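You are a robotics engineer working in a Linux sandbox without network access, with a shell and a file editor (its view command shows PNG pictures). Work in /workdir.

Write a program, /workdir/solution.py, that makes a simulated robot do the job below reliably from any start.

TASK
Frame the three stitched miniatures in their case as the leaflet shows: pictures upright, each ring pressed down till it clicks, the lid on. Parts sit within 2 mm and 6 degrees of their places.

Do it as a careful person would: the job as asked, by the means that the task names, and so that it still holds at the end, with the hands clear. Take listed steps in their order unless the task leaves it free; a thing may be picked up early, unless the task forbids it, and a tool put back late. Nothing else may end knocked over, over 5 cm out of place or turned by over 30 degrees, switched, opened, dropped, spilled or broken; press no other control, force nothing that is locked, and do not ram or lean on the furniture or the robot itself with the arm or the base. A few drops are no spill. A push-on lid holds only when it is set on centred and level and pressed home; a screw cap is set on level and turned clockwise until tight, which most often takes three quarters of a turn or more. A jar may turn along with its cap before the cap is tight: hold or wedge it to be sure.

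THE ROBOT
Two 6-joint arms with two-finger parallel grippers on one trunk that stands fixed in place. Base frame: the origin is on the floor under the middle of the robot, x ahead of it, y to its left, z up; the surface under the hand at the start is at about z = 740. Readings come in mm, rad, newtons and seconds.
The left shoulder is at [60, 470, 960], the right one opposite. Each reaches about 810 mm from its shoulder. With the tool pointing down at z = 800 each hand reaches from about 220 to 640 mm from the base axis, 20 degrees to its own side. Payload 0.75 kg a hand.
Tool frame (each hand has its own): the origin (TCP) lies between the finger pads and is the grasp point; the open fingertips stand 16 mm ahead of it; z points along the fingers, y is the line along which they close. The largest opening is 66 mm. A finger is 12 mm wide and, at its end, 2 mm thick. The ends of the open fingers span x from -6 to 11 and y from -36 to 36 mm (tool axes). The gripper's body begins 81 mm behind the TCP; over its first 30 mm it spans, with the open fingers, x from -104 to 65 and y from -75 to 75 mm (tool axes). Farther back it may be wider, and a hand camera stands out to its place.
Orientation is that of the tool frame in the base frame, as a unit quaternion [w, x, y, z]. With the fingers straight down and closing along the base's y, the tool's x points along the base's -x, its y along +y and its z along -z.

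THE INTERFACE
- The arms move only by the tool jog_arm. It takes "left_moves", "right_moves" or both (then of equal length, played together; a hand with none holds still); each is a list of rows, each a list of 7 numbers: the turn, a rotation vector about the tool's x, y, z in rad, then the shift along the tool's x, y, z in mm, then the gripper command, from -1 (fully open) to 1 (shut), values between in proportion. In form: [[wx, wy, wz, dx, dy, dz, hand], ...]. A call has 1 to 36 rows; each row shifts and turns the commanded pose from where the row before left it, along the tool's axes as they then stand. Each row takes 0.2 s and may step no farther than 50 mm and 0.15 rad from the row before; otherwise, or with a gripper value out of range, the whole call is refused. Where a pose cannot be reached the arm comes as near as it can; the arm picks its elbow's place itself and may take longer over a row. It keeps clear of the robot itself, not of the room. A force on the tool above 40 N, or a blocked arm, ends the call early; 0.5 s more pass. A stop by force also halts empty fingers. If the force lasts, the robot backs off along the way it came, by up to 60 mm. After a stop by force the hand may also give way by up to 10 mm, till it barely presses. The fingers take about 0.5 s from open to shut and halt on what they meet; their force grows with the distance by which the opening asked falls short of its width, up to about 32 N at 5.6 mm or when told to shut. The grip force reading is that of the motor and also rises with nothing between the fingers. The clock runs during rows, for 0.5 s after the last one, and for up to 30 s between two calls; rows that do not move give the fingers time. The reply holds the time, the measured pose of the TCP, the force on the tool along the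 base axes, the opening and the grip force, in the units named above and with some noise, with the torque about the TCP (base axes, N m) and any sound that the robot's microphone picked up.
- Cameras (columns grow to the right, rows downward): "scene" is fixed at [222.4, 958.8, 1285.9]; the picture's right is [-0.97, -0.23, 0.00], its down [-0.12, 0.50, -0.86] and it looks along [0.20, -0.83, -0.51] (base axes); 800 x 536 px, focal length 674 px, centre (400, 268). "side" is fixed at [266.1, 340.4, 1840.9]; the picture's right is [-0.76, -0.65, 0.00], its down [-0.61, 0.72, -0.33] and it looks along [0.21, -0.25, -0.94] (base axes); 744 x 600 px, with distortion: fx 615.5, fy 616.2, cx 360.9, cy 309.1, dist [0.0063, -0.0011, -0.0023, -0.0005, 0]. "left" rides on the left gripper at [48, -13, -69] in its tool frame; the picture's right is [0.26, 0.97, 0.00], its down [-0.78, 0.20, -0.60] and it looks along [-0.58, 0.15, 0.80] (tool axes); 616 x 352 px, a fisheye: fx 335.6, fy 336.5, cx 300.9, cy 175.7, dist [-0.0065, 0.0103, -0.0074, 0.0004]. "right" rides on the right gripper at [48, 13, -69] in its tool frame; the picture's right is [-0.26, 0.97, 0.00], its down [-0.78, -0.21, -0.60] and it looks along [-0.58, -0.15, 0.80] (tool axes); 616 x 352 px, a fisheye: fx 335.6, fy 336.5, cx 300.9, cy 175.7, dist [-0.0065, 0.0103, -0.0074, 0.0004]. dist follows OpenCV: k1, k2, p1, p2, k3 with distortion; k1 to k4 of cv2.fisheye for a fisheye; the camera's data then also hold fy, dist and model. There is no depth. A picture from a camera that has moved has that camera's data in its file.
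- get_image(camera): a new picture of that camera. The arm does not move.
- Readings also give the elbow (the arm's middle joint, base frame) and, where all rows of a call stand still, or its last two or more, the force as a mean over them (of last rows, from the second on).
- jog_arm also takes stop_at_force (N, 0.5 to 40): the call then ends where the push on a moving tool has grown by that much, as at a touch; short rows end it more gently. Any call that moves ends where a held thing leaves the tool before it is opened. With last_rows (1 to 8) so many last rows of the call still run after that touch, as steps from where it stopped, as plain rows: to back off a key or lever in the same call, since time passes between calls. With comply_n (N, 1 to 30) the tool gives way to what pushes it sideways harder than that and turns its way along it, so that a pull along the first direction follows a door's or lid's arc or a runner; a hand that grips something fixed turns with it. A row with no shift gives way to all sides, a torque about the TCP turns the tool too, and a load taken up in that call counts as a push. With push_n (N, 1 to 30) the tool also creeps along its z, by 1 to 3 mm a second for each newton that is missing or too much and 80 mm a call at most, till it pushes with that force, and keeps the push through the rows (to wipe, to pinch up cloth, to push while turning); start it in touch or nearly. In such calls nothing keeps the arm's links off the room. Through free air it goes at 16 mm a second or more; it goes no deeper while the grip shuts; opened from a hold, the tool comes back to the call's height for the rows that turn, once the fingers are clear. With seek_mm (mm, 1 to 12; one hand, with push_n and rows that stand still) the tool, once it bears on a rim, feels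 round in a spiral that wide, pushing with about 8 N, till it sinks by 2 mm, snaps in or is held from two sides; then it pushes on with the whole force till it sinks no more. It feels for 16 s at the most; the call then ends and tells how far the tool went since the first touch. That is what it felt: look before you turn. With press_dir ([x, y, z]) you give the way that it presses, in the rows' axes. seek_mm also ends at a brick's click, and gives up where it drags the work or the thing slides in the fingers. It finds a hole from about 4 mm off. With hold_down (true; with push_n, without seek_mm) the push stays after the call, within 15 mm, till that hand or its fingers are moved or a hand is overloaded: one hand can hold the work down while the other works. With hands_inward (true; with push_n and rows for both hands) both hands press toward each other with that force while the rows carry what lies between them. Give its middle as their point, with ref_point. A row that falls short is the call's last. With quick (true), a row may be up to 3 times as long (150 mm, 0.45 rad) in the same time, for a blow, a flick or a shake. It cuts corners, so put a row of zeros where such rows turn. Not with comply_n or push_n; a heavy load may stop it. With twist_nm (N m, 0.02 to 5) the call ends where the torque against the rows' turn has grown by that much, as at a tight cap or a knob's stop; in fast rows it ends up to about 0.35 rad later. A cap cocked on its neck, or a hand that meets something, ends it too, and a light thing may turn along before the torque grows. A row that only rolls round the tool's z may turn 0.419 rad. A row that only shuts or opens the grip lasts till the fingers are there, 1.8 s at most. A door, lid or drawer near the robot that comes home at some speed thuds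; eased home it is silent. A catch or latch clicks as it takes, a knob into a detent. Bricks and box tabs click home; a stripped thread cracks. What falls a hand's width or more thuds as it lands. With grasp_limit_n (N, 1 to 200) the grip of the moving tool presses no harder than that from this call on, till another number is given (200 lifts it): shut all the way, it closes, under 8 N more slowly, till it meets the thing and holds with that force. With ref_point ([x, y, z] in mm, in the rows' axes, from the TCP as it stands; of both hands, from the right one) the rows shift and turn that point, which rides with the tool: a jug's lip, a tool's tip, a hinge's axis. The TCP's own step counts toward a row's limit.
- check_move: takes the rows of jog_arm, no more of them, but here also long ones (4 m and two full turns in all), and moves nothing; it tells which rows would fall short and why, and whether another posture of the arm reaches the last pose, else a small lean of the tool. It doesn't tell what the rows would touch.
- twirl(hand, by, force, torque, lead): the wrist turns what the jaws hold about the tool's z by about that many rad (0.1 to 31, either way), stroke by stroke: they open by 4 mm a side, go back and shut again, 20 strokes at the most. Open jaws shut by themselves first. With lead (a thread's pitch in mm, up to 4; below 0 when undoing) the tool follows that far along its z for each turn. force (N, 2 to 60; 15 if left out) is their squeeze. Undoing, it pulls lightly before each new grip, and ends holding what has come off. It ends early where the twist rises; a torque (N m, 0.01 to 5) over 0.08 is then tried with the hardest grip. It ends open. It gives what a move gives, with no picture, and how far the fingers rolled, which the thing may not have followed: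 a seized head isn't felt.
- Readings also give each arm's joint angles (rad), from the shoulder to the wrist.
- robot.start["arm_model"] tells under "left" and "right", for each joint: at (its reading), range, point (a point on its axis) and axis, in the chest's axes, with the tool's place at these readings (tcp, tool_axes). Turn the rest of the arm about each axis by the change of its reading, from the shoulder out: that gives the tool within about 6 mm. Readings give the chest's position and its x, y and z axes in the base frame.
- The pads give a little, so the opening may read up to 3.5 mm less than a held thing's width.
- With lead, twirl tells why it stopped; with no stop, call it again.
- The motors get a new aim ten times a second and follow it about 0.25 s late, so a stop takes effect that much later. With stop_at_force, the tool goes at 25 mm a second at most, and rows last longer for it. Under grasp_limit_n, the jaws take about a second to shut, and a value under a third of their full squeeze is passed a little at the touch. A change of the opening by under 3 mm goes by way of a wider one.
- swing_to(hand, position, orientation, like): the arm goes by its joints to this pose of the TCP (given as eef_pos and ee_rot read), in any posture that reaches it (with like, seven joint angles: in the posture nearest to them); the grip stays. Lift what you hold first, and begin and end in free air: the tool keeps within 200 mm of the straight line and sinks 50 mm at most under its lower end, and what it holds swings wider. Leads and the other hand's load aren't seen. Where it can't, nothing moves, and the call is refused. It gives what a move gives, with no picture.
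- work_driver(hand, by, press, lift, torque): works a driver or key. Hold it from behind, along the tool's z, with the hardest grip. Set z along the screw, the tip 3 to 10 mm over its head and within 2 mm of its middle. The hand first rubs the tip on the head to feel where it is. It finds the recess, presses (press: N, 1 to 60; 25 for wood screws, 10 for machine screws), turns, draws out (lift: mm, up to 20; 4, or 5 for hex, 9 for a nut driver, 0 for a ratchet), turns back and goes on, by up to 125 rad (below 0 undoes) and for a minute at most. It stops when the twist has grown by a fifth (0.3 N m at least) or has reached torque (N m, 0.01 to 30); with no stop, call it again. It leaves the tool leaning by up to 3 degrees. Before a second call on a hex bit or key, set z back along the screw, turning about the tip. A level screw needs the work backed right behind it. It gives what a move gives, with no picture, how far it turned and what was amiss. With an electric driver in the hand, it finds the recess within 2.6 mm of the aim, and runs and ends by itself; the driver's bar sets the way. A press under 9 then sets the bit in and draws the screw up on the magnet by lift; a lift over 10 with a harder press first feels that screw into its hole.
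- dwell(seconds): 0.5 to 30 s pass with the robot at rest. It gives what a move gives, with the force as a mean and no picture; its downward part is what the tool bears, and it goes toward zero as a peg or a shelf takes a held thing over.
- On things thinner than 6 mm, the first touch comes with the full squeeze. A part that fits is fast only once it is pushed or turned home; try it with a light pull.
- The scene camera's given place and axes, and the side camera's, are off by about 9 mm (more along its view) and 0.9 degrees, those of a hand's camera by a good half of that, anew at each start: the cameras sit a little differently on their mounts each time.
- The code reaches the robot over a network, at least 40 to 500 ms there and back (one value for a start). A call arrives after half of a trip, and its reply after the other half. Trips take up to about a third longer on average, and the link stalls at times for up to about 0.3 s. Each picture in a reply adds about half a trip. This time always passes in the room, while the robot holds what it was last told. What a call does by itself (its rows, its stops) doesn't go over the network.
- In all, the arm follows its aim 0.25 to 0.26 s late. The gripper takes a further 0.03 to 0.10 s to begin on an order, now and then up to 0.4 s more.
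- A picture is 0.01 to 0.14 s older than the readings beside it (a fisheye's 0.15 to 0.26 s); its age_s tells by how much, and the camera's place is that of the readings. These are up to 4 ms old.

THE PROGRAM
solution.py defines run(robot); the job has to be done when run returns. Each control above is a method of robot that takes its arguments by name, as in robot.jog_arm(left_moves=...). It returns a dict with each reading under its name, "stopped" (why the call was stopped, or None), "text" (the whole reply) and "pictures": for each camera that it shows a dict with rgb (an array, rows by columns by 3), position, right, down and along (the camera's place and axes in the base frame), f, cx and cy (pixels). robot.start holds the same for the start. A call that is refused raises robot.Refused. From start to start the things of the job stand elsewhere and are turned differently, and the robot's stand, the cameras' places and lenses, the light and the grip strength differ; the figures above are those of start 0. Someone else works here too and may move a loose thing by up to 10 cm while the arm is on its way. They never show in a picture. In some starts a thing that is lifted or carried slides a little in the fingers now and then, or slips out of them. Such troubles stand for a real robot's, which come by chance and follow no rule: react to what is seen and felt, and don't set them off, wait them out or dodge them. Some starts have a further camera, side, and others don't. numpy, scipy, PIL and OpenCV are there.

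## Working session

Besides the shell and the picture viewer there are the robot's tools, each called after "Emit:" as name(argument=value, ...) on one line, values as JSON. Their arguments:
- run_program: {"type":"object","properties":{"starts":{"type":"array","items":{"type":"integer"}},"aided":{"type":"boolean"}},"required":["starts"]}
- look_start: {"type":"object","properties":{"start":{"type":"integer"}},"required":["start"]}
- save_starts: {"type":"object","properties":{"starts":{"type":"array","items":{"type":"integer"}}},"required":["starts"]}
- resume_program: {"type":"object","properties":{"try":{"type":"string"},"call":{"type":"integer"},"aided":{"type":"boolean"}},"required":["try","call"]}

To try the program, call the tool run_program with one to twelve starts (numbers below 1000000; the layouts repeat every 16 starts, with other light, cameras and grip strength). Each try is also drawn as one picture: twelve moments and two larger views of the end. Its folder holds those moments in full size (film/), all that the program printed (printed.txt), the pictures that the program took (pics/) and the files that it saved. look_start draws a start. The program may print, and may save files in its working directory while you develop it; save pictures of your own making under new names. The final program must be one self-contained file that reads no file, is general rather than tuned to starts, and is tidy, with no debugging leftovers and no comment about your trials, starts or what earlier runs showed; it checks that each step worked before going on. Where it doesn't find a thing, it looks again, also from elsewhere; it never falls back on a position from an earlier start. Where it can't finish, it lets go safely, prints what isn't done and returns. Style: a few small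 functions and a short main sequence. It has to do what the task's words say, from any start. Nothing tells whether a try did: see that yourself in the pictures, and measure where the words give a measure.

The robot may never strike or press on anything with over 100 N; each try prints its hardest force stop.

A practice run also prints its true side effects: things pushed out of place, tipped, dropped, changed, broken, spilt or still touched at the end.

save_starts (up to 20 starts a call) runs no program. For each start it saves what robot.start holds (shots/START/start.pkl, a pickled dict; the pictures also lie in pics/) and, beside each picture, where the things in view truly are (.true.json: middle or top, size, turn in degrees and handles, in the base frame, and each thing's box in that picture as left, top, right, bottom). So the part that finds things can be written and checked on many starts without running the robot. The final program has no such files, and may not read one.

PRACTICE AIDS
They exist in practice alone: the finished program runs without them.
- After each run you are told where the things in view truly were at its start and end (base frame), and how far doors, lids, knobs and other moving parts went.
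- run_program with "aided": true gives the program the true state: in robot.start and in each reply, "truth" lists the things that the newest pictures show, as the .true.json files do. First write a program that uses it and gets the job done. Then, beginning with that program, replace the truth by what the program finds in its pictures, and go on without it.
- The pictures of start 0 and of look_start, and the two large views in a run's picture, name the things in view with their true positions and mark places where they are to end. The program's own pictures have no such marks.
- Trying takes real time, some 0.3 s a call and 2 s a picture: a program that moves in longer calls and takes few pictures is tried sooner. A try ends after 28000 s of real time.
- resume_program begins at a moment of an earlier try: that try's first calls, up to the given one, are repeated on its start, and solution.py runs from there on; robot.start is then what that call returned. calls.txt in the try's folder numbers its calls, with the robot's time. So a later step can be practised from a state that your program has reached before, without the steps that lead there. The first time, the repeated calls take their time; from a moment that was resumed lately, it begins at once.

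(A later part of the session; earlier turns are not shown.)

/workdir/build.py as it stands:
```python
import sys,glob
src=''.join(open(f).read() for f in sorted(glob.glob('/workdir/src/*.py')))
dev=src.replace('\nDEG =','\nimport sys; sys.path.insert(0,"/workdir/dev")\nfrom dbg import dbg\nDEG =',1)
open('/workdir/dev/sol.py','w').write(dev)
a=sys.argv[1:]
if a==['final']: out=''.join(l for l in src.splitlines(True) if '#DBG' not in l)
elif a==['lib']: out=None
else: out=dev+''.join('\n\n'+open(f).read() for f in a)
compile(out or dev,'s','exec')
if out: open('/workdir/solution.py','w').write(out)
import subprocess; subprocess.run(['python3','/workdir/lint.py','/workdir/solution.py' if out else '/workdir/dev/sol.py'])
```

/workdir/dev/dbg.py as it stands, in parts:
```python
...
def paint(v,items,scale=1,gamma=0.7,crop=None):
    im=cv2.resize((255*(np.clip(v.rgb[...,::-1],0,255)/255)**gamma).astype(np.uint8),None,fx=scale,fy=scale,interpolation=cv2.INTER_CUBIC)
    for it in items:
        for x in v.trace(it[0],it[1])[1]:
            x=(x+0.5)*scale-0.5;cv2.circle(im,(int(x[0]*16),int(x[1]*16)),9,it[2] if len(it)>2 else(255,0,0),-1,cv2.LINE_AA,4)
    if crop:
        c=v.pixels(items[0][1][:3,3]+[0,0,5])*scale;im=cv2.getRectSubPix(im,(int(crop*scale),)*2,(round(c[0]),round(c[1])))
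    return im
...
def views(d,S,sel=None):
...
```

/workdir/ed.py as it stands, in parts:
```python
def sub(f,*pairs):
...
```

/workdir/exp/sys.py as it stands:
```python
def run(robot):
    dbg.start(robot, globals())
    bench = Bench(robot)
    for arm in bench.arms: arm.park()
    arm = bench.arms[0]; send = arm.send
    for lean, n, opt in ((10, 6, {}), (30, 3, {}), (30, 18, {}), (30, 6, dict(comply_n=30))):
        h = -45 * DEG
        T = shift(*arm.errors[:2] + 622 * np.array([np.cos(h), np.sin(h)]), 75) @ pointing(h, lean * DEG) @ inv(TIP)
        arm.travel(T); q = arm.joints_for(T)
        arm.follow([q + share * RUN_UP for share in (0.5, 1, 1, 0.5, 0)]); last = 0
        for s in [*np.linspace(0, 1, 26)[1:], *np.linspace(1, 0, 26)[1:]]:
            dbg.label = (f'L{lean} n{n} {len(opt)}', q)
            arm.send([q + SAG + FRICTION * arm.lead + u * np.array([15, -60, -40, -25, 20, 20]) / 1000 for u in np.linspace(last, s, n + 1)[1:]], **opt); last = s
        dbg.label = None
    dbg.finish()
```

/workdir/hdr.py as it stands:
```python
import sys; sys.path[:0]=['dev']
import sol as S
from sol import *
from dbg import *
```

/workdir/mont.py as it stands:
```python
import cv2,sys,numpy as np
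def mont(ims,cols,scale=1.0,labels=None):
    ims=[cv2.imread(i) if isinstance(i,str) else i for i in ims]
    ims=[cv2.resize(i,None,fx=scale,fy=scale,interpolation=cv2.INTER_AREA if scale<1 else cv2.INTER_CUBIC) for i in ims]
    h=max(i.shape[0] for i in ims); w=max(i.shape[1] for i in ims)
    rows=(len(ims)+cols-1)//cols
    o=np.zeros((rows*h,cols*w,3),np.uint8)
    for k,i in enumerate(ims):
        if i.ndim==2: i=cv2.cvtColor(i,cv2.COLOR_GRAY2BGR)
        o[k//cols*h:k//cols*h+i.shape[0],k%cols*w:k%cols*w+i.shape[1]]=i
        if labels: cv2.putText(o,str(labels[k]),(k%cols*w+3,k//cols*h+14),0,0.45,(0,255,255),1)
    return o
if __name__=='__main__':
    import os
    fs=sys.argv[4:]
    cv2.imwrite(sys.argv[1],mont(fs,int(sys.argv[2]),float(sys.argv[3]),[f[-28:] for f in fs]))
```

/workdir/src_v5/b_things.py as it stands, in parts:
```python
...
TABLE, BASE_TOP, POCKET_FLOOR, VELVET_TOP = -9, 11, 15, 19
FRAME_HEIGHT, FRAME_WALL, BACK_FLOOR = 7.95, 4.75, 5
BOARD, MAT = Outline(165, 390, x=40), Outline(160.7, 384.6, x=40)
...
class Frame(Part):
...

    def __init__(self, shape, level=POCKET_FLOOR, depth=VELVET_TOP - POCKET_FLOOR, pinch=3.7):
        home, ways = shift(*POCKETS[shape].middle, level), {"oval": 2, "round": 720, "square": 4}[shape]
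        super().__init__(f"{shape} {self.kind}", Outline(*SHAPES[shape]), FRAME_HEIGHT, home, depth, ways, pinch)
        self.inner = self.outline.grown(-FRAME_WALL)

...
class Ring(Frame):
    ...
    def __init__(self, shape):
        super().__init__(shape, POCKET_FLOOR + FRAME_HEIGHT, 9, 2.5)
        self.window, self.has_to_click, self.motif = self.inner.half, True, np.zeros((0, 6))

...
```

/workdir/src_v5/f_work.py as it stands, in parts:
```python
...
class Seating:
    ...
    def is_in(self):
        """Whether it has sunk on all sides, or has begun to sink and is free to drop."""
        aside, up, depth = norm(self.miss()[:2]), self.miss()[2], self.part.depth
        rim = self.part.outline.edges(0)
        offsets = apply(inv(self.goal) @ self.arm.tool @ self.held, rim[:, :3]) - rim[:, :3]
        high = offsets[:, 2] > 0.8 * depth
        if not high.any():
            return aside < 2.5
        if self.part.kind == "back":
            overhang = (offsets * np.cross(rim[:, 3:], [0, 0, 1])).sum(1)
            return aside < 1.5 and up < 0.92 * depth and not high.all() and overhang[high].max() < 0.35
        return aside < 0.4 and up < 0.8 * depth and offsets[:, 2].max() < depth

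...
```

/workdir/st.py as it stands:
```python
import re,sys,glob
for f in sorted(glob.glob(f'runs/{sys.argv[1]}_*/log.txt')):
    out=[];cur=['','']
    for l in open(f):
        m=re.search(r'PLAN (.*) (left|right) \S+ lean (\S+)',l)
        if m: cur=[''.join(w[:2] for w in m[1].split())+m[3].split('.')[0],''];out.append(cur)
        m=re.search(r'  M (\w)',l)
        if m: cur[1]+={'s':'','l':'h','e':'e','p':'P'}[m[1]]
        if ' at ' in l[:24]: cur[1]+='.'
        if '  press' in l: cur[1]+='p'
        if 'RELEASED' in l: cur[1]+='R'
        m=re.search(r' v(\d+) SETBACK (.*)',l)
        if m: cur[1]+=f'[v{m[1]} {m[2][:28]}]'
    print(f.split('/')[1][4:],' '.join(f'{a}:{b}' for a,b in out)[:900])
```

```bash
cd /workdir && cat > t.py <<'E'
from ed import sub
sub('b_things.py','7.95, 4.75, 5','7.95, 4.58, 5','pinch=3.7','pinch=4.35','FRAME_HEIGHT, 9, 2.5','FRAME_HEIGHT, 9, 2.7')
sub('f_work.py','aside < 1.5 and up < 0.92 * depth and not high.all() and overhang[high].max() < 0.35','aside < 1.5 and up < depth + 0.5 and overhang[high].max() < 0.3')
E
python3 t.py; for s in 78 65 79; do echo == $s; grep -v " gap " runs/025_start$s/log.txt | awk '/PLAN oval ring/{n++} n>=1' | grep "SETB\|PLAN\|RELEA\|FLAT\|NOTE\|M press" | sed 's/case [^T]*TRUE/T/' | cut -c16-150; done | head -90
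```

```text
== 78
v133 PLAN oval ring right 1.42 lean 25.00 [0.0 68.0 22.9 -0.0 0.0 0.0]
v142 NOTE heard: snap
v143   M press 0.86 [-1.1 0.3 1.0 0.3 -0.1 -0.2] p1.7 F [-6.9 -6.3 5.3] T[1.0 68.0 23.4 1.0 176.0]
v144 RELEASED oval ring 0.86 [-0.1 -0.5 1.0 -0.8 0.4 -1.4] hi 1.38 TRUE[1.0 68.0 23.4 0.0 177.0]
v144    FLAT 0.73 166.88 [0.7 -0.5 0.1 -0.0 -0.1 -1.5]
v145 PLAN round ring right 0.19 lean 10.00 [0.0 0.0 22.9 -0.0 0.0 120.0]
v153 NOTE heard: snap
v154   M press 0.87 [-0.4 -0.1 0.7 -0.1 0.4 -0.1] p2.7 F [-2.3 -1.8 4.3] T[0.0 0.0 23.4 0.0 -117.0]
v155 RELEASED round ring 0.87 [0.3 -0.4 0.1 0.3 0.1 -3.6] hi 0.27 TRUE[0.0 0.0 23.4 0.0 -117.0]
v155    FLAT 0.87 180.93 [0.3 -0.4 0.0 0.0 -0.0 -3.6]
v157 RELEASED round ring 0.91 [0.3 -0.1 -0.5 0.3 0.2 -3.6] hi -0.38 TRUE[0.0 0.0 23.4 0.0 -117.0]
v157    FLAT 0.89 167.74 [0.1 -0.2 -0.0 -0.0 0.0 -3.6]
v158 RELEASED round ring 0.90 [0.5 -0.5 -0.3 0.2 -0.8 -3.1] hi 0.11 TRUE[0.0 0.0 23.4 0.0 -117.0]
v158    FLAT 0.89 167.54 [0.3 -0.4 -0.0 0.0 -0.0 -3.2]
v159 RELEASED round ring 0.91 [0.2 -0.0 -0.2 0.7 0.5 -3.5] hi 0.19 TRUE[0.0 0.0 23.4 0.0 -117.0]
v159    FLAT 0.90 169.28 [0.2 -0.2 0.0 0.0 0.0 -3.7]
v159 PLAN round ring right 0.19 lean 10.00 [0.0 0.0 22.9 -0.0 0.0 0.0]
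v169   M press 0.81 [0.3 -0.5 1.0 -0.3 0.6 -0.2] p1.2 F [-6.2 -4.8 4.4] T[1.0 0.0 23.4 1.0 -114.0]
v170 RELEASED round ring 0.86 [0.4 -0.2 0.1 0.7 0.1 -0.3] hi 0.45 TRUE[1.0 0.0 23.4 0.0 -114.0]
v170    FLAT 0.84 181.47 [0.4 -0.3 0.0 0.0 -0.0 -0.4]
v171 PLAN square ring right 1.04 lean 20.00 [0.0 -68.0 22.9 -0.0 0.0 90.0]
v178 NOTE heard: snap
v179   M press 0.92 [-0.3 0.6 -0.0 0.1 0.3 -0.1] p1.9 F [-4.0 -3.0 5.0] T[1.0 -69.0 23.4 0.0 -90.0]
v180 RELEASED square ring 0.81 [0.6 -0.6 0.3 0.3 0.5 -0.6] hi 0.56 TRUE[1.0 -68.0 23.4 0.0 -91.0]
v180    FLAT 0.80 181.27 [0.7 -0.5 0.0 0.0 0.0 -0.9]
v182 RELEASED oval ring 0.84 [-0.2 -0.9 1.5 -0.4 1.7 -1.6] hi 2.41 TRUE[1.0 68.0 23.4 0.0 177.0]
v183 RELEASED oval ring 0.86 [0.5 -0.5 0.5 -1.6 1.2 -1.8] hi 1.35 TRUE[1.0 68.0 23.4 0.0 177.0]
v183    FLAT 0.84 152.31 [0.8 -0.4 0.0 -0.0 0.0 -1.5]
v184 RELEASED oval ring 0.89 [0.5 -0.8 0.7 0.8 2.4 -0.3] hi 1.95 TRUE[1.0 68.0 23.4 0.0 177.0]
v184 PLAN oval ring right 1.58 lean 25.00 [0.0 68.0 22.9 -0.0 0.0 0.0]
v195   M press 0.84 [-0.8 -0.7 0.5 -0.0 -0.5 0.1] p2.1 F [3.3 4.8 2.2] T[-1.0 68.0 23.4 1.0 179.0]
v196 RELEASED oval ring 0.87 [-0.7 -0.5 0.5 -0.5 0.2 0.1] hi 0.70 TRUE[-1.0 68.0 23.4 0.0 179.0]
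v196    FLAT 0.84 166.95 [-0.4 -0.5 0.1 -0.0 -0.0 0.1]
v198 RELEASED round ring 0.90 [0.2 -0.2 0.3 0.5 1.1 -0.1] hi 0.83 TRUE[0.0 1.0 23.4 0.0 -113.0]
v198    FLAT 0.88 169.66 [0.4 -0.2 -0.0 0.0 0.0 -0.3]
v199 RELEASED round ring 0.91 [0.3 -0.1 0.3 0.0 0.1 -0.1] hi 0.40 TRUE[0.0 1.0 23.4 0.0 -113.0]
v199    FLAT 0.91 167.46 [0.4 -0.2 0.0 -0.0 -0.0 -0.0]
v200 PLAN lid right 0.31 lean 10.00 [0.0 0.0 11.0 -0.0 0.0 180.0]
v208   M press 0.80 [0.9 -0.3 0.5 0.3 -0.1 0.3] p33.9 F [-5.3 -3.8 14.8] T[1.0 0.0 11.9 0.0 0.0]
v209 RELEASED lid 0.86 [-0.3 0.7 0.5 -0.2 0.0 0.1] hi 0.90 TRUE[1.0 0.0 11.9 0.0 0.0]
v209    FLAT 0.73 282.23 [-0.5 0.5 0.2 -0.1 0.0 0.1]
== 65
v134 PLAN oval ring right 2.88 lean 35.00 [0.0 68.0 22.9 -0.0 0.0 0.0]
v143 NOTE heard: snap
v144   M press 0.78 [0.5 0.3 0.2 0.6 1.1 1.9] p1.9 F [-6.6 -9.7 5.4] T[-1.0 68.0 23.4 1.0 176.0]
v145 RELEASED oval ring 0.83 [-0.7 -0.7 0.4 -0.2 0.2 -3.9] hi 0.49 TRUE[-1.0 68.0 23.4 0.0 176.0]
v145    FLAT 0.82 164.51 [-0.2 -0.8 0.1 -0.0 -0.0 -4.0]
v147 RELEASED oval ring 0.90 [0.0 -0.9 -1.0 -0.9 -0.4 -3.7] hi -0.54 TRUE[-1.0 68.0 23.4 0.0 176.0]
v147    FLAT 0.88 155.47 [-0.5 -0.4 -0.0 -0.0 0.0 -4.0]
v148 RELEASED oval ring 0.88 [-0.3 -0.5 -0.2 -0.5 -1.1 -3.5] hi 0.40 TRUE[-1.0 68.0 23.4 0.0 176.0]
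v148    FLAT 0.86 160.91 [-0.4 -0.3 0.0 -0.0 -0.0 -4.2]
v148 PLAN oval ring right 2.52 lean 35.00 [0.0 68.0 22.9 -0.0 0.0 0.0]
v158   M press 0.73 [-0.6 -1.0 0.4 0.9 0.4 -0.4] p2.5 F [0.4 0.6 3.1] T[-1.0 67.0 23.4 1.0 179.0]
v159 RELEASED oval ring 0.79 [-0.5 0.4 -0.2 0.1 -0.1 -1.5] hi -0.14 TRUE[-1.0 67.0 23.4 0.0 179.0]
v159    FLAT 0.79 170.09 [-0.5 0.0 -0.0 -0.0 -0.0 -1.3]
v160 PLAN round ring right 0.45 lean 15.00 [0.0 0.0 22.9 -0.0 0.0 90.0]
v168 NOTE heard: snap
v169   M press 0.88 [-0.7 -0.3 0.7 0.5 -0.1 -0.0] p1.9 F [-3.3 -2.1 2.7] T[0.0 0.0 23.4 0.0 19.0]
v170 RELEASED round ring 0.88 [-0.3 0.2 0.6 -0.2 0.1 -0.4] hi 0.71 TRUE[0.0 0.0 23.4 0.0 20.0]
v170    FLAT 0.85 184.25 [0.0 0.4 0.1 0.0 -0.0 -0.3]
v171 PLAN square ring right 0.38 lean 10.00 [0.0 -68.0 22.9 -0.0 0.0 90.0]
v178 NOTE heard: snap
v179   M press 0.91 [0.3 -0.4 0.5 0.3 0.2 0.4] p1.4 F [0.6 -0.1 5.6] T[0.0 -67.0 23.4 0.0 91.0]
v180 RELEASED square ring 0.86 [0.1 -0.6 0.9 -0.2 0.2 0.1] hi 1.00 TRUE[0.0 -67.0 23.4 0.0 91.0]
v180    FLAT 0.79 179.67 [0.0 -1.0 0.1 -0.1 0.0 0.1]
v182 RELEASED oval ring 0.90 [0.2 -1.1 -1.3 -0.9 -0.6 -0.5] hi -0.81 TRUE[-1.0 68.0 23.4 0.0 179.0]
v182    FLAT 0.86 157.69 [-0.5 -0.5 -0.0 -0.0 0.0 -0.9]
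v183 RELEASED oval ring 0.89 [-0.3 -0.7 -0.4 -0.4 -1.0 -0.3] hi 0.16 TRUE[-1.0 68.0 23.4 0.0 179.0]
v183    FLAT 0.88 160.78 [-0.4 -0.4 -0.0 -0.0 -0.0 -0.8]
v185 RELEASED round ring 0.89 [-0.2 -0.2 0.4 -0.0 0.7 -0.6] hi 0.70 TRUE[0.0 0.0 23.4 0.0 20.0]
v185    FLAT 0.89 169.68 [0.1 -0.1 0.0 -0.0 0.0 -0.6]
v186 RELEASED round ring 0.91 [0.1 -0.2 -0.1 -0.7 -0.4 -0.7] hi 0.25 TRUE[0.0 0.0 23.4 0.0 20.0]
v186    FLAT 0.90 167.30 [-0.0 -0.1 0.0 -0.0 -0.0 -0.5]
v187 PLAN lid right 0.62 lean 15.00 [0.0 0.0 11.0 -0.0 0.0 180.0]
v196   M press 0.76 [0.6 0.1 0.2 -0.0 0.2 -0.0] p32.0 F [-7.7 -6.1 12.8] T[0.0 0.0 11.9 0.0 -180.0]
v197 RELEASED lid 0.82 [-0.4 0.4 0.2 -0.1 0.1 0.1] hi 0.41 TRUE[0.0 -1.0 11.9 0.0 -180.0]
v197    FLAT 0.79 357.46 [-0.4 0.4 0.1 -0.0 0.0 0.0]
== 79
v133 PLAN oval ring right 3.08 lean 35.00 [0.0 68.0 22.9 -0.0 0.0 0.0]
v143 NOTE heard: snap
v144   M press 0.79 [-0.8 -0.0 0.1 0.8 -0.9 1.2] p2.3 F [-6.1 -4.1 4.1] T[0.0 67.0 23.4 1.0 -176.0]
v145 RELEASED oval ring 0.82 [-0.0 -0.5 0.2 -0.2 -0.2 2.8] hi 0.27 TRUE[0.0 68.0 23.4 0.0 -176.0]
v145    FLAT 0.82 163.96 [-0.0 -0.3 0.0 -0.0 -0.0 3.0]
v146 PLAN round ring right 3.71 lean 43.00 [0.0 0.0 22.9 -0.0 0.0 60.0]
v157 NOTE heard: snap
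v158   M press 0.80 [0.3 0.6 0.0 0.1 -0.1 0.1] p3.0 F [-3.3 -3.7 6.0] T[0.0 0.0 23.4 0.0 2.0]
v159 RELEASED round ring 0.84 [-0.1 1.6 -0.4 0.2 0.2 0.6] hi -0.28 TRUE[0.0 0.0 23.4 0.0 2.0]
v159    FLAT 0.81 187.76 [-0.1 1.1 -0.1 -0.0 0.0 0.6]
v160 PLAN square ring right 0.18 lean -5.00 [0.0 -68.0 22.9 -0.0 0.0 -90.0]
```

```bash
cd /workdir && python3 build.py && python3 tplan.py 3
```

```text
undefined set() unused {'_'}
3 ovb:L30(1.8|0.9,1.6) rob:L15(0.4|2.1,1.1) sqb:L30(2.1|1.4,0.9) pom:L0(0.0|1.1,1.1) mom:L15(0.4|1.4,1.1) sam:L30(2.1|2.0,0.9) ovr:L15(0.8|0.9,1.3) ror:L40(3.2|0.9,1.3) sqr:L30(2.1|1.5,0.9) lil:R5(2.4|1.0,1.1)@-185,-80>L15(0.8|1.4,1.1) 7s
```

Emit:
run_program(starts=[80,83,84,85,87,88,89,90,92,94], aided=true)

```text
start 80: the program ran to its end; ended at 1038 s after 627 calls; force stops 0; side effects: none; picture: runs/026_start80/film.png
truly, at the start (base frame, mm): oval frame back middle [384.0, 430.0, 753.0], turned -49.0 degrees; posy miniature middle [518.0, 520.0, 746.0], turned -6.0 degrees; square frame back middle [586.0, 344.0, 753.0], turned 0.0 degrees; sampler miniature middle [465.0, 406.0, 755.0], turned 14.0 degrees; round frame back middle [640.0, 207.0, 753.0], turned 107.0 degrees; moon miniature middle [665.0, 320.0, 755.0], turned -108.0 degrees; case lid middle [574.0, -290.0, 773.0], turned -174.0 degrees; oval frame ring middle [391.0, -325.0, 750.0], turned 30.0 degrees; square frame ring middle [392.0, 59.0, 753.0], turned 15.0 degrees; round frame ring middle [666.0, -182.0, 753.0], turned -4.0 degrees; miniature case middle [500.0, 80.0, 758.0], turned -90.0 degrees; teal project board middle [540.0, 80.0, 747.0], turned -90.0 degrees
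truly, at the end (base frame, mm): oval frame back middle [501.0, 147.0, 768.0], turned 92.0 degrees; posy miniature middle [500.0, 147.0, 775.0], turned -88.0 degrees; square frame back middle [501.0, 11.0, 768.0], turned 0.0 degrees; sampler miniature middle [501.0, 10.0, 775.0], turned 180.0 degrees; round frame back middle [500.0, 79.0, 768.0], turned 44.0 degrees; moon miniature middle [500.0, 79.0, 775.0], turned -91.0 degrees; case lid middle [501.0, 79.0, 785.0], turned -90.0 degrees; oval frame ring middle [501.0, 147.0, 776.0], turned 91.0 degrees; square frame ring middle [501.0, 11.0, 776.0], turned 0.0 degrees; round frame ring middle [500.0, 79.0, 776.0], turned -152.0 degrees
The three miniatures are framed and the lid is on.

start 83: the program ran to its end; ended at 889 s after 483 calls; force stops 0; side effects: none; picture: runs/026_start83/film.png
truly, at the start (base frame, mm): oval frame back middle [620.0, 123.0, 753.0], turned 34.0 degrees; posy miniature middle [595.0, 375.0, 755.0], turned -138.0 degrees; square frame back middle [629.0, 263.0, 753.0], turned 58.0 degrees; sampler miniature middle [378.0, 369.0, 755.0], turned -8.0 degrees; round frame back middle [361.0, 296.0, 750.0], turned -152.0 degrees; moon miniature middle [605.0, 514.0, 746.0], turned -44.0 degrees; case lid middle [582.0, -272.0, 773.0], turned -178.0 degrees; oval frame ring middle [374.0, -72.0, 753.0], turned 164.0 degrees; square frame ring middle [400.0, 92.0, 753.0], turned -119.0 degrees; round frame ring middle [605.0, 28.0, 753.0], turned -118.0 degrees; miniature case middle [500.0, 80.0, 758.0], turned -90.0 degrees; teal project board middle [540.0, 80.0, 747.0], turned -90.0 degrees
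truly, at the end (base frame, mm): oval frame back middle [501.0, 147.0, 768.0], turned 90.0 degrees; posy miniature middle [501.0, 147.0, 775.0], turned -90.0 degrees; square frame back middle [500.0, 12.0, 768.0], turned 0.0 degrees; sampler miniature middle [500.0, 12.0, 775.0], turned 180.0 degrees; round frame back middle [501.0, 79.0, 768.0], turned -34.0 degrees; moon miniature middle [501.0, 79.0, 775.0], turned -90.0 degrees; case lid middle [501.0, 79.0, 785.0], turned 90.0 degrees; oval frame ring middle [501.0, 147.0, 776.0], turned -90.0 degrees; square frame ring middle [500.0, 12.0, 776.0], turned -90.0 degrees; round frame ring middle [501.0, 79.0, 776.0], turned -178.0 degrees
The three miniatures are framed and the lid is on.

start 84: the program ran to its end; ended at 1098 s after 546 calls; force stops 0; side effects: none; picture: runs/026_start84/film.png
truly, at the start (base frame, mm): oval frame back middle [381.0, 276.0, 753.0], turned 123.0 degrees; posy miniature middle [617.0, 325.0, 755.0], turned 88.0 degrees; square frame back middle [408.0, 107.0, 753.0], turned 26.0 degrees; sampler miniature middle [613.0, 222.0, 755.0], turned 27.0 degrees; round frame back middle [594.0, 139.0, 753.0], turned 29.0 degrees; moon miniature middle [526.0, 333.0, 755.0], turned -110.0 degrees; case lid middle [597.0, -199.0, 773.0], turned 151.0 degrees; oval frame ring middle [397.0, -235.0, 753.0], turned -109.0 degrees; square frame ring middle [373.0, -112.0, 753.0], turned -153.0 degrees; round frame ring middle [384.0, -315.0, 753.0], turned 2.0 degrees; miniature case middle [500.0, 30.0, 758.0], turned -90.0 degrees; teal project board middle [540.0, 30.0, 747.0], turned -90.0 degrees
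truly, at the end (base frame, mm): oval frame back middle [501.0, 99.0, 768.0], turned -90.0 degrees; posy miniature middle [502.0, 99.0, 775.0], turned -89.0 degrees; square frame back middle [500.0, -37.0, 768.0], turned 90.0 degrees; sampler miniature middle [500.0, -37.0, 775.0], turned 0.0 degrees; round frame back middle [501.0, 31.0, 768.0], turned 28.0 degrees; moon miniature middle [501.0, 31.0, 775.0], turned -90.0 degrees; case lid middle [501.0, 32.0, 785.0], turned 90.0 degrees; oval frame ring middle [501.0, 99.0, 776.0], turned -90.0 degrees; square frame ring middle [500.0, -37.0, 776.0], turned 90.0 degrees; round frame ring middle [501.0, 31.0, 776.0], turned -89.0 degrees
The three miniatures are framed and the lid is on.

start 85: the program ran to its end; ended at 1646 s after 782 calls; force stops 0; side effects: none; picture: runs/026_start85/film.png
truly, at the start (base frame, mm): oval frame back middle [373.0, 312.0, 752.0], turned 174.0 degrees; posy miniature middle [591.0, 10.0, 755.0], turned -144.0 degrees; square frame back middle [631.0, 354.0, 753.0], turned -14.0 degrees; sampler miniature middle [649.0, 280.0, 755.0], turned -104.0 degrees; round frame back middle [473.0, 299.0, 753.0], turned 143.0 degrees; moon miniature middle [538.0, 429.0, 753.0], turned 116.0 degrees; case lid middle [570.0, -225.0, 773.0], turned -90.0 degrees; oval frame ring middle [666.0, -126.0, 753.0], turned -105.0 degrees; square frame ring middle [371.0, -50.0, 752.0], turned 149.0 degrees; round frame ring middle [464.0, -379.0, 749.0], turned 30.0 degrees; miniature case middle [500.0, 30.0, 758.0], turned -90.0 degrees; teal project board middle [540.0, 30.0, 747.0], turned -90.0 degrees
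truly, at the end (base frame, mm): oval frame back middle [502.0, 99.0, 768.0], turned -89.0 degrees; posy miniature middle [501.0, 100.0, 775.0], turned -89.0 degrees; square frame back middle [502.0, -36.0, 768.0], turned 0.0 degrees; sampler miniature middle [502.0, -36.0, 775.0], turned -90.0 degrees; round frame back middle [502.0, 32.0, 768.0], turned -180.0 degrees; moon miniature middle [502.0, 31.0, 775.0], turned -89.0 degrees; case lid middle [502.0, 32.0, 785.0], turned -90.0 degrees; oval frame ring middle [502.0, 99.0, 776.0], turned 90.0 degrees; square frame ring middle [502.0, -36.0, 776.0], turned 0.0 degrees; round frame ring middle [502.0, 32.0, 776.0], turned 158.0 degrees
The three miniatures are framed and the lid is on.

start 87: the program ran to its end; ended at 1162 s after 653 calls; force stops 0; side effects: none; picture: runs/026_start87/film.png
truly, at the start (base frame, mm): oval frame back middle [389.0, 382.0, 750.0], turned -58.0 degrees; posy miniature middle [391.0, 158.0, 755.0], turned 97.0 degrees; square frame back middle [363.0, 297.0, 750.0], turned 178.0 degrees; sampler miniature middle [621.0, 120.0, 755.0], turned -30.0 degrees; round frame back middle [635.0, 348.0, 753.0], turned 70.0 degrees; moon miniature middle [570.0, 453.0, 746.0], turned 41.0 degrees; case lid middle [626.0, -117.0, 773.0], turned -77.0 degrees; oval frame ring middle [388.0, -52.0, 753.0], turned -136.0 degrees; square frame ring middle [492.0, -404.0, 753.0], turned -15.0 degrees; round frame ring middle [500.0, -289.0, 753.0], turned 20.0 degrees; miniature case middle [500.0, -20.0, 758.0], turned -90.0 degrees; teal project board middle [540.0, -20.0, 747.0], turned -90.0 degrees
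truly, at the end (base frame, mm): oval frame back middle [502.0, 47.0, 768.0], turned 90.0 degrees; posy miniature middle [502.0, 47.0, 775.0], turned -89.0 degrees; square frame back middle [501.0, -89.0, 768.0], turned 90.0 degrees; sampler miniature middle [501.0, -89.0, 775.0], turned -180.0 degrees; round frame back middle [501.0, -20.0, 768.0], turned 41.0 degrees; moon miniature middle [501.0, -20.0, 775.0], turned -91.0 degrees; case lid middle [502.0, -19.0, 785.0], turned -90.0 degrees; oval frame ring middle [502.0, 47.0, 776.0], turned -89.0 degrees; square frame ring middle [501.0, -89.0, 776.0], turned -90.0 degrees; round frame ring middle [501.0, -20.0, 776.0], turned 170.0 degrees
The three miniatures are framed and the lid is on.

start 88: the program ran to its end; ended at 1105 s after 616 calls; force stops 0; side effects: none; picture: runs/026_start88/film.png
truly, at the start (base frame, mm): oval frame back middle [370.0, 174.0, 751.0], turned 178.0 degrees; posy miniature middle [620.0, 408.0, 755.0], turned -54.0 degrees; square frame back middle [549.0, 310.0, 753.0], turned 140.0 degrees; sampler miniature middle [418.0, 242.0, 755.0], turned 107.0 degrees; round frame back middle [663.0, 130.0, 753.0], turned -136.0 degrees; moon miniature middle [402.0, 419.0, 755.0], turned 61.0 degrees; case lid middle [636.0, -245.0, 773.0], turned 36.0 degrees; oval frame ring middle [426.0, -255.0, 753.0], turned -114.0 degrees; square frame ring middle [367.0, 43.0, 751.0], turned -116.0 degrees; round frame ring middle [602.0, -93.0, 753.0], turned -62.0 degrees; miniature case middle [500.0, 80.0, 758.0], turned -90.0 degrees; teal project board middle [540.0, 80.0, 747.0], turned -90.0 degrees
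truly, at the end (base frame, mm): oval frame back middle [501.0, 146.0, 768.0], turned -90.0 degrees; posy miniature middle [501.0, 146.0, 775.0], turned -91.0 degrees; square frame back middle [501.0, 10.0, 768.0], turned 0.0 degrees; sampler miniature middle [501.0, 10.0, 775.0], turned -180.0 degrees; round frame back middle [501.0, 79.0, 768.0], turned 135.0 degrees; moon miniature middle [501.0, 79.0, 775.0], turned -90.0 degrees; case lid middle [501.0, 79.0, 785.0], turned -90.0 degrees; oval frame ring middle [501.0, 146.0, 776.0], turned -91.0 degrees; square frame ring middle [501.0, 10.0, 776.0], turned -90.0 degrees; round frame ring middle [501.0, 79.0, 776.0], turned 118.0 degrees
The three miniatures are framed and the lid is on.

start 89: the program ran to its end; ended at 855 s after 534 calls; force stops 0; side effects: none; picture: runs/026_start89/film.png
truly, at the start (base frame, mm): oval frame back middle [590.0, 342.0, 753.0], turned 101.0 degrees; posy miniature middle [398.0, 197.0, 755.0], turned -116.0 degrees; square frame back middle [361.0, 366.0, 750.0], turned 170.0 degrees; sampler miniature middle [586.0, -32.0, 755.0], turned 142.0 degrees; round frame back middle [400.0, 22.0, 753.0], turned -102.0 degrees; moon miniature middle [568.0, 474.0, 746.0], turned 126.0 degrees; case lid middle [596.0, -308.0, 773.0], turned 89.0 degrees; oval frame ring middle [389.0, -56.0, 753.0], turned 7.0 degrees; square frame ring middle [597.0, 78.0, 753.0], turned 173.0 degrees; round frame ring middle [465.0, -325.0, 753.0], turned 117.0 degrees; miniature case middle [500.0, 30.0, 758.0], turned -90.0 degrees; teal project board middle [540.0, 30.0, 747.0], turned -90.0 degrees
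truly, at the end (base frame, mm): oval frame back middle [501.0, 99.0, 768.0], turned 90.0 degrees; posy miniature middle [500.0, 100.0, 775.0], turned -89.0 degrees; square frame back middle [501.0, -36.0, 768.0], turned -90.0 degrees; sampler miniature middle [501.0, -36.0, 775.0], turned -180.0 degrees; round frame back middle [501.0, 30.0, 768.0], turned -44.0 degrees; moon miniature middle [501.0, 30.0, 775.0], turned -90.0 degrees; case lid middle [502.0, 32.0, 785.0], turned 90.0 degrees; oval frame ring middle [501.0, 99.0, 776.0], turned 91.0 degrees; square frame ring middle [501.0, -36.0, 776.0], turned 90.0 degrees; round frame ring middle [501.0, 30.0, 776.0], turned -156.0 degrees
The three miniatures are framed and the lid is on.

start 90: the program ran to its end; ended at 1215 s after 718 calls; force stops 0; side effects: none; picture: runs/026_start90/film.png
truly, at the start (base frame, mm): oval frame back middle [574.0, 246.0, 753.0], turned -78.0 degrees; posy miniature middle [372.0, 103.0, 755.0], turned 109.0 degrees; square frame back middle [512.0, 140.0, 753.0], turned -111.0 degrees; sampler miniature middle [639.0, 182.0, 755.0], turned -81.0 degrees; round frame back middle [310.0, 405.0, 744.0], turned 136.0 degrees; moon miniature middle [403.0, 217.0, 755.0], turned 102.0 degrees; case lid middle [570.0, -275.0, 773.0], turned -90.0 degrees; oval frame ring middle [414.0, -419.0, 751.0], turned -174.0 degrees; square frame ring middle [385.0, -119.0, 753.0], turned -95.0 degrees; round frame ring middle [406.0, -212.0, 753.0], turned 5.0 degrees; miniature case middle [500.0, -20.0, 758.0], turned -90.0 degrees; teal project board middle [540.0, -20.0, 747.0], turned -90.0 degrees
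truly, at the end (base frame, mm): oval frame back middle [501.0, 48.0, 768.0], turned -90.0 degrees; posy miniature middle [501.0, 49.0, 775.0], turned -90.0 degrees; square frame back middle [500.0, -89.0, 768.0], turned 90.0 degrees; sampler miniature middle [500.0, -89.0, 775.0], turned -1.0 degrees; round frame back middle [501.0, -20.0, 768.0], turned -158.0 degrees; moon miniature middle [501.0, -20.0, 775.0], turned -90.0 degrees; case lid middle [501.0, -19.0, 785.0], turned -90.0 degrees; oval frame ring middle [501.0, 48.0, 776.0], turned -91.0 degrees; square frame ring middle [500.0, -89.0, 776.0], turned 89.0 degrees; round frame ring middle [501.0, -20.0, 776.0], turned -113.0 degrees
The three miniatures are framed and the lid is on.

start 92: the program ran to its end; ended at 1104 s after 437 calls; force stops 0; side effects: none; picture: runs/026_start92/film.png
truly, at the start (base frame, mm): oval frame back middle [459.0, 374.0, 752.0], turned -142.0 degrees; posy miniature middle [462.0, 196.0, 755.0], turned -78.0 degrees; square frame back middle [536.0, 142.0, 753.0], turned -150.0 degrees; sampler miniature middle [371.0, 329.0, 754.0], turned -4.0 degrees; round frame back middle [620.0, 88.0, 753.0], turned -119.0 degrees; moon miniature middle [657.0, 417.0, 746.0], turned 89.0 degrees; case lid middle [597.0, -263.0, 773.0], turned -115.0 degrees; oval frame ring middle [425.0, -349.0, 753.0], turned -177.0 degrees; square frame ring middle [382.0, -83.0, 753.0], turned -47.0 degrees; round frame ring middle [632.0, -57.0, 753.0], turned 102.0 degrees; miniature case middle [500.0, -20.0, 758.0], turned -90.0 degrees; teal project board middle [540.0, -20.0, 747.0], turned -90.0 degrees
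truly, at the end (base frame, mm): oval frame back middle [476.0, 175.0, 763.0], turned 139.0 degrees; posy miniature middle [462.0, 196.0, 755.0], turned -78.0 degrees; square frame back middle [536.0, 142.0, 753.0], turned -150.0 degrees; sampler miniature middle [371.0, 329.0, 754.0], turned -4.0 degrees; round frame back middle [620.0, 88.0, 753.0], turned -119.0 degrees; moon miniature middle [657.0, 417.0, 746.0], turned 89.0 degrees; case lid middle [597.0, -263.0, 773.0], turned -115.0 degrees; oval frame ring middle [425.0, -349.0, 753.0], turned -177.0 degrees; square frame ring middle [382.0, -83.0, 753.0], turned -47.0 degrees; round frame ring middle [632.0, -57.0, 753.0], turned 102.0 degrees
Stopped (oval back: it is not to be seen lying face up). Not in place: oval back, round back, square back, posy, moon, sampler, oval ring, round ring, square ring, lid

start 94: the program ran to its end; ended at 1274 s after 654 calls; force stops 0; side effects: none; picture: runs/026_start94/film.png
truly, at the start (base frame, mm): oval frame back middle [663.0, -187.0, 753.0], turned -91.0 degrees; posy miniature middle [601.0, -233.0, 755.0], turned -178.0 degrees; square frame back middle [633.0, 313.0, 744.0], turned -83.0 degrees; sampler miniature middle [398.0, 165.0, 755.0], turned -60.0 degrees; round frame back middle [368.0, 248.0, 751.0], turned -61.0 degrees; moon miniature middle [649.0, 47.0, 755.0], turned -13.0 degrees; case lid middle [388.0, -104.0, 773.0], turned 91.0 degrees; oval frame ring middle [393.0, -289.0, 753.0], turned -173.0 degrees; square frame ring middle [666.0, -320.0, 753.0], turned 105.0 degrees; round frame ring middle [419.0, -524.0, 750.0], turned 32.0 degrees; miniature case middle [500.0, -120.0, 758.0], turned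 -90.0 degrees; teal project board middle [540.0, -120.0, 747.0], turned -90.0 degrees
truly, at the end (base frame, mm): oval frame back middle [501.0, -52.0, 768.0], turned -91.0 degrees; posy miniature middle [501.0, -52.0, 775.0], turned -91.0 degrees; square frame back middle [501.0, -189.0, 768.0], turned 90.0 degrees; sampler miniature middle [501.0, -189.0, 775.0], turned 180.0 degrees; round frame back middle [501.0, -120.0, 768.0], turned -115.0 degrees; moon miniature middle [501.0, -120.0, 775.0], turned -91.0 degrees; case lid middle [500.0, -121.0, 785.0], turned 90.0 degrees; oval frame ring middle [501.0, -52.0, 776.0], turned 89.0 degrees; square frame ring middle [501.0, -189.0, 776.0], turned 180.0 degrees; round frame ring middle [501.0, -120.0, 776.0], turned 32.0 degrees
The three miniatures are framed and the lid is on.
```

```bash
cd /workdir && rm -rf src_v5 && cp -r src src_v5; python3 st.py 026; grep -v " gap " runs/026_start92/log.txt | awk '/PLAN oval back/{n++} n>=1' | cut -c11-200 | head -50
```

```text
start80 ovba0:.hhheeeeePR roba25:.hhheePR sqba30:.heePR po0:.hhheeePR mo20:.hhheePR sa30:.hhheePR ovri0:. ovri0:.hhheeppPR rori35:. rori15:[v141 it is not where it should be] rori15:.hhheepPR sqri30:.hhheeppPRRRRR li0:. li15:.hhheppppppPR
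start83 ovba30:.hePR roba15:.hheePR sqba30:.hePR po0:.hhheeePR mo15:.heePR sa30:.hheePR ovri15:.heppPR rori40:.hheeppPR sqri30:..hheepppPRRRRR li0:. li15:.hhepppppPR
start84 ovba10:..heePR roba20:.heeePR sqba35:..heePR po-5:.hhePR mo20:[v78 it is not where it should be] mo25:.heePR sa20:. sa25:.hheeePR ovri0:. ovri10:.hhhepPR rori30:.heeppPR sqri25:.hepPRRRRR li35:.hheepppppPR
start85 ovba10:.hhePR roba20:.hhePR sqba10:. sqba25:.[v68 stopped in row 14 (right han]RR sqba30:.hhheePR po40:.heeeeehhheeePR mo20:..hhheePRRR mo20:.heePR sa15:. sa25:.hhheePR ovri35:. ovri10:.heeppPR rori30:.hepPR sqri25:.[v182 stopped in row 14 (right han] sqri25:.hhepPRRRRR li30:.hheeeeehheeppppppppppppPR
start87 ovba20:.heeeePR roba30:.heeeeehheeeeehhheeeee[v85 it does not go in] roba20:.hhheeePR sqba10:. sqba10:.hhheePR po20:.hePR mo30:.heePR sa30:. sa10:.hePR ovri20:.heepppPR rori20:.heepPR sqri10:.heppPRRRRR li30:.hhepppppppPR
start88 ovba0:.hhhePR roba35:[v43 it is not where it should be] roba25:..hheeeePR sqba30:.hePR po0:.hhheeeeehheeeeehhhePR mo15:.hheeePR sa30:.hhePRRR sa35:.heeePR ovri0:. ovri0:.hhepPR rori30:. rori15:.hheeppPR sqri30:.hhhepPRRRRR li20:. li15:.hheeppppppPR
start89 ovba15:.hePR roba20:.hheeePR sqba-5:. sqba25:..hePR po15:.hheePR mo20:.hhheePR sa35:.hhheePR ovri20:.heepPR rori30:.hepPR sqri35:. sqri25:.hheepPRRRRR li30:.heepppppppPR
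start90 ovba20:.[v42 stopped in row 9 (left hand)] ovba20:.hhheeePR roba30:.hhePR sqba5:. sqba10:..hheePR po20:.hhheePR mo30:.hhhePRRR sa30:. sa10:.hheePR ovri0:. ovri20:.hhepPR rori20:.hhheeppPR sqri10:..hhhePRRRRR li20:.hhhepppppPR
start92 ovba20:.[v39 stopped in row 15 (left hand][v79 it is not to be seen lying f][v116 it is not to be seen lying f][v153 it is not to be seen lying f]
start94 ovba35:.[v37 stopped in row 11 (right han] ovba35:.heePR roba5:. roba10:.heePR sqba15:. sqba-5:.hheeePR po25:.hheePR mo49:. mo10:[v105 it is not where it should be] mo15:.hheePR sa0:. sa-5:.hhhePR ovri25:.hheepPR rori10:.hepPR sqri20:..hepPRRRRR li10:.hhh[v187 it does not get over its hom] li10:.heppppPR
c93 v35 PLAN oval back left 1.24 lean 20.00 [0.0 68.0 15.0 -0.0 0.0 0.0]
c93 v35 anchored [1.7 -4.6 -10.2 -3.9 -2.0 3.1]
c95 v36 pre 0.82 [-41.9 394.5 -0.2 -17.2 -0.1 129.2] TRUE[-41.0 394.0 -0.6 17.0 -52.0]
c103 v36   settle 8 [0.1 -1.1 -0.3] [-0.1 0.9 2.6 1.0 2.7 -1.0]
c104 v37 over 0.84 [-41.5 394.3 -0.2 -17.2 -0.1 129.3] [-3.8 2.8 14.0]
c110 v37   settle 6 [0.0 -0.7 0.2] [-0.6 3.7 -0.5 -0.1 5.4 0.7]
c111 v38 at 0.79 [-42.0 394.4 -0.3 -17.1 -0.1 129.5] [-0.2 -0.3 0.2]
c112 v38 width 46.40 48.00 25.80
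c114 v39 held 0.79 [0.1 -0.0 -1.7 -0.1 0.1 0.3] 46.00
c115 v39 NOTE stopped in row 15 (left hand): the held thing left the tool; the commanded pose is now the measured one
c115 v39 SETBACK stopped in row 15 (left hand): the held thing left the tool; the commanded pose is now the measured one
c122 v40 CASE 0.64 [-0.0 -0.2 0.4 0.0 -0.0 0.0]
c125 v41 refind 0.35 [-27.5 194.9 18.2 -0.5 8.4 40.1]
c125 v41 identify [-20.4 182.3 27.5]
c127 v42 refind 0.22 [-23.0 187.6 14.4 -18.5 2.3 41.4]
c127 v42 identify [-20.4 182.3 27.5] oval back 0.41 [-23.2 189.6 -2.2 -1.5 -1.9 25.6] TRUE[-24.0 195.0 10.4 25.0 -131.0] [3.9 4.3 3.2 4.0 4.8 3.3]
c131 v44 identify [5.5 64.0 6.0]
c131 v44 identify [5.5 -8.0 6.0]
c131 v44 identify [-14.0 194.5 6.0] oval back 0.48 round back 0.47 square back 0.44 [-19.3 194.2 -0.4 3.6 -0.9 29.3] TRUE[-24.0 195.0 10.4 25.0 -131.0] [0.5 4.9 3.4 1.8 4.9 3.4]
c133 v45 identify [-14.0 194.5 6.0]
c137 v47 identify [10.0 -6.5 6.0]
c141 v49 identify [2.5 -77.0 6.0]
c146 v51 identify [4.0 -66.5 6.0]
c158 v55 identify [1.0 83.5 6.0]
c173 v62 identify [2.5 58.0 6.0]
c173 v62 identify [-20.0 191.5 6.0] oval back 0.46 [-21.7 194.4 2.4 -0.7 -1.2 48.7] TRUE[-24.0 195.0 10.4 25.0 -131.0] [4.1 4.5 3.1 3.5 5.0 3.4]
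c175 v63 identify [5.5 68.5 6.0]
c179 v65 identify [11.5 -6.5 6.0]
c179 v65 identify [11.5 67.0 6.0]
c188 v69 identify [2.5 -63.5 6.0]
c188 v69 identify [2.5 8.5 6.0]
c212 v79 SETBACK it is not to be seen lying face up
c214 v80 CASE 0.64 [0.1 -0.3 0.5 0.0 0.1 0.0]
c216 v81 identify [4.0 -66.5 6.0]
c219 v82 identify [4.0 65.5 6.0]
c219 v82 identify [5.5 -8.0 6.0]
c222 v83 identify [1.0 83.5 6.0]
c231 v86 identify [10.0 -6.5 6.0]
c270 v99 identify [2.5 8.5 6.0]
c270 v99 identify [2.5 -63.5 6.0]
c273 v100 identify [5.5 68.5 6.0]
c285 v104 identify [13.0 -5.0 6.0]
c285 v104 identify [11.5 67.0 6.0]
c291 v106 identify [2.5 59.5 6.0]
c291 v106 identify [-20.0 191.5 6.0] oval back 0.43 [-21.7 194.1 2.3 -2.1 -2.2 47.4] TRUE[-24.0 195.0 10.4 25.0 -131.0] [3.9 4.6 3.1 3.2 4.9 3.5]
c321 v116 SETBACK it is not to be seen lying face up
c324 v117 CASE 0.64 [-0.1 -0.4 0.3 0.0 0.1 0.0]
c326 v118 identify [4.0 -66.5 6.0]
c329 v119 identify [4.0 65.5 6.0]
c329 v119 identify [5.5 -8.0 6.0]
```

```bash
cd /workdir && python3 mont.py v/a.png 2 0.8 runs/026_start92/o/{040,041,042,044,062,106}.jpg 2>&1 | tail -1; ls runs/026_start92/o | tail -8; cat > t.py <<'E'
from hdr import *
ims=[paint(v,[],1.2) for v in views('runs/026_start92',S,[41,42,44,45,62,82])]
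cv2.imwrite('v/a.png',np.vstack([np.hstack(ims[i:i+2]) for i in (0,2,4)]))
E
python3 t.py
```

```text
042.jpg
044.jpg
062.jpg
080.jpg
106.jpg
117.jpg
143.jpg
154.jpg
```

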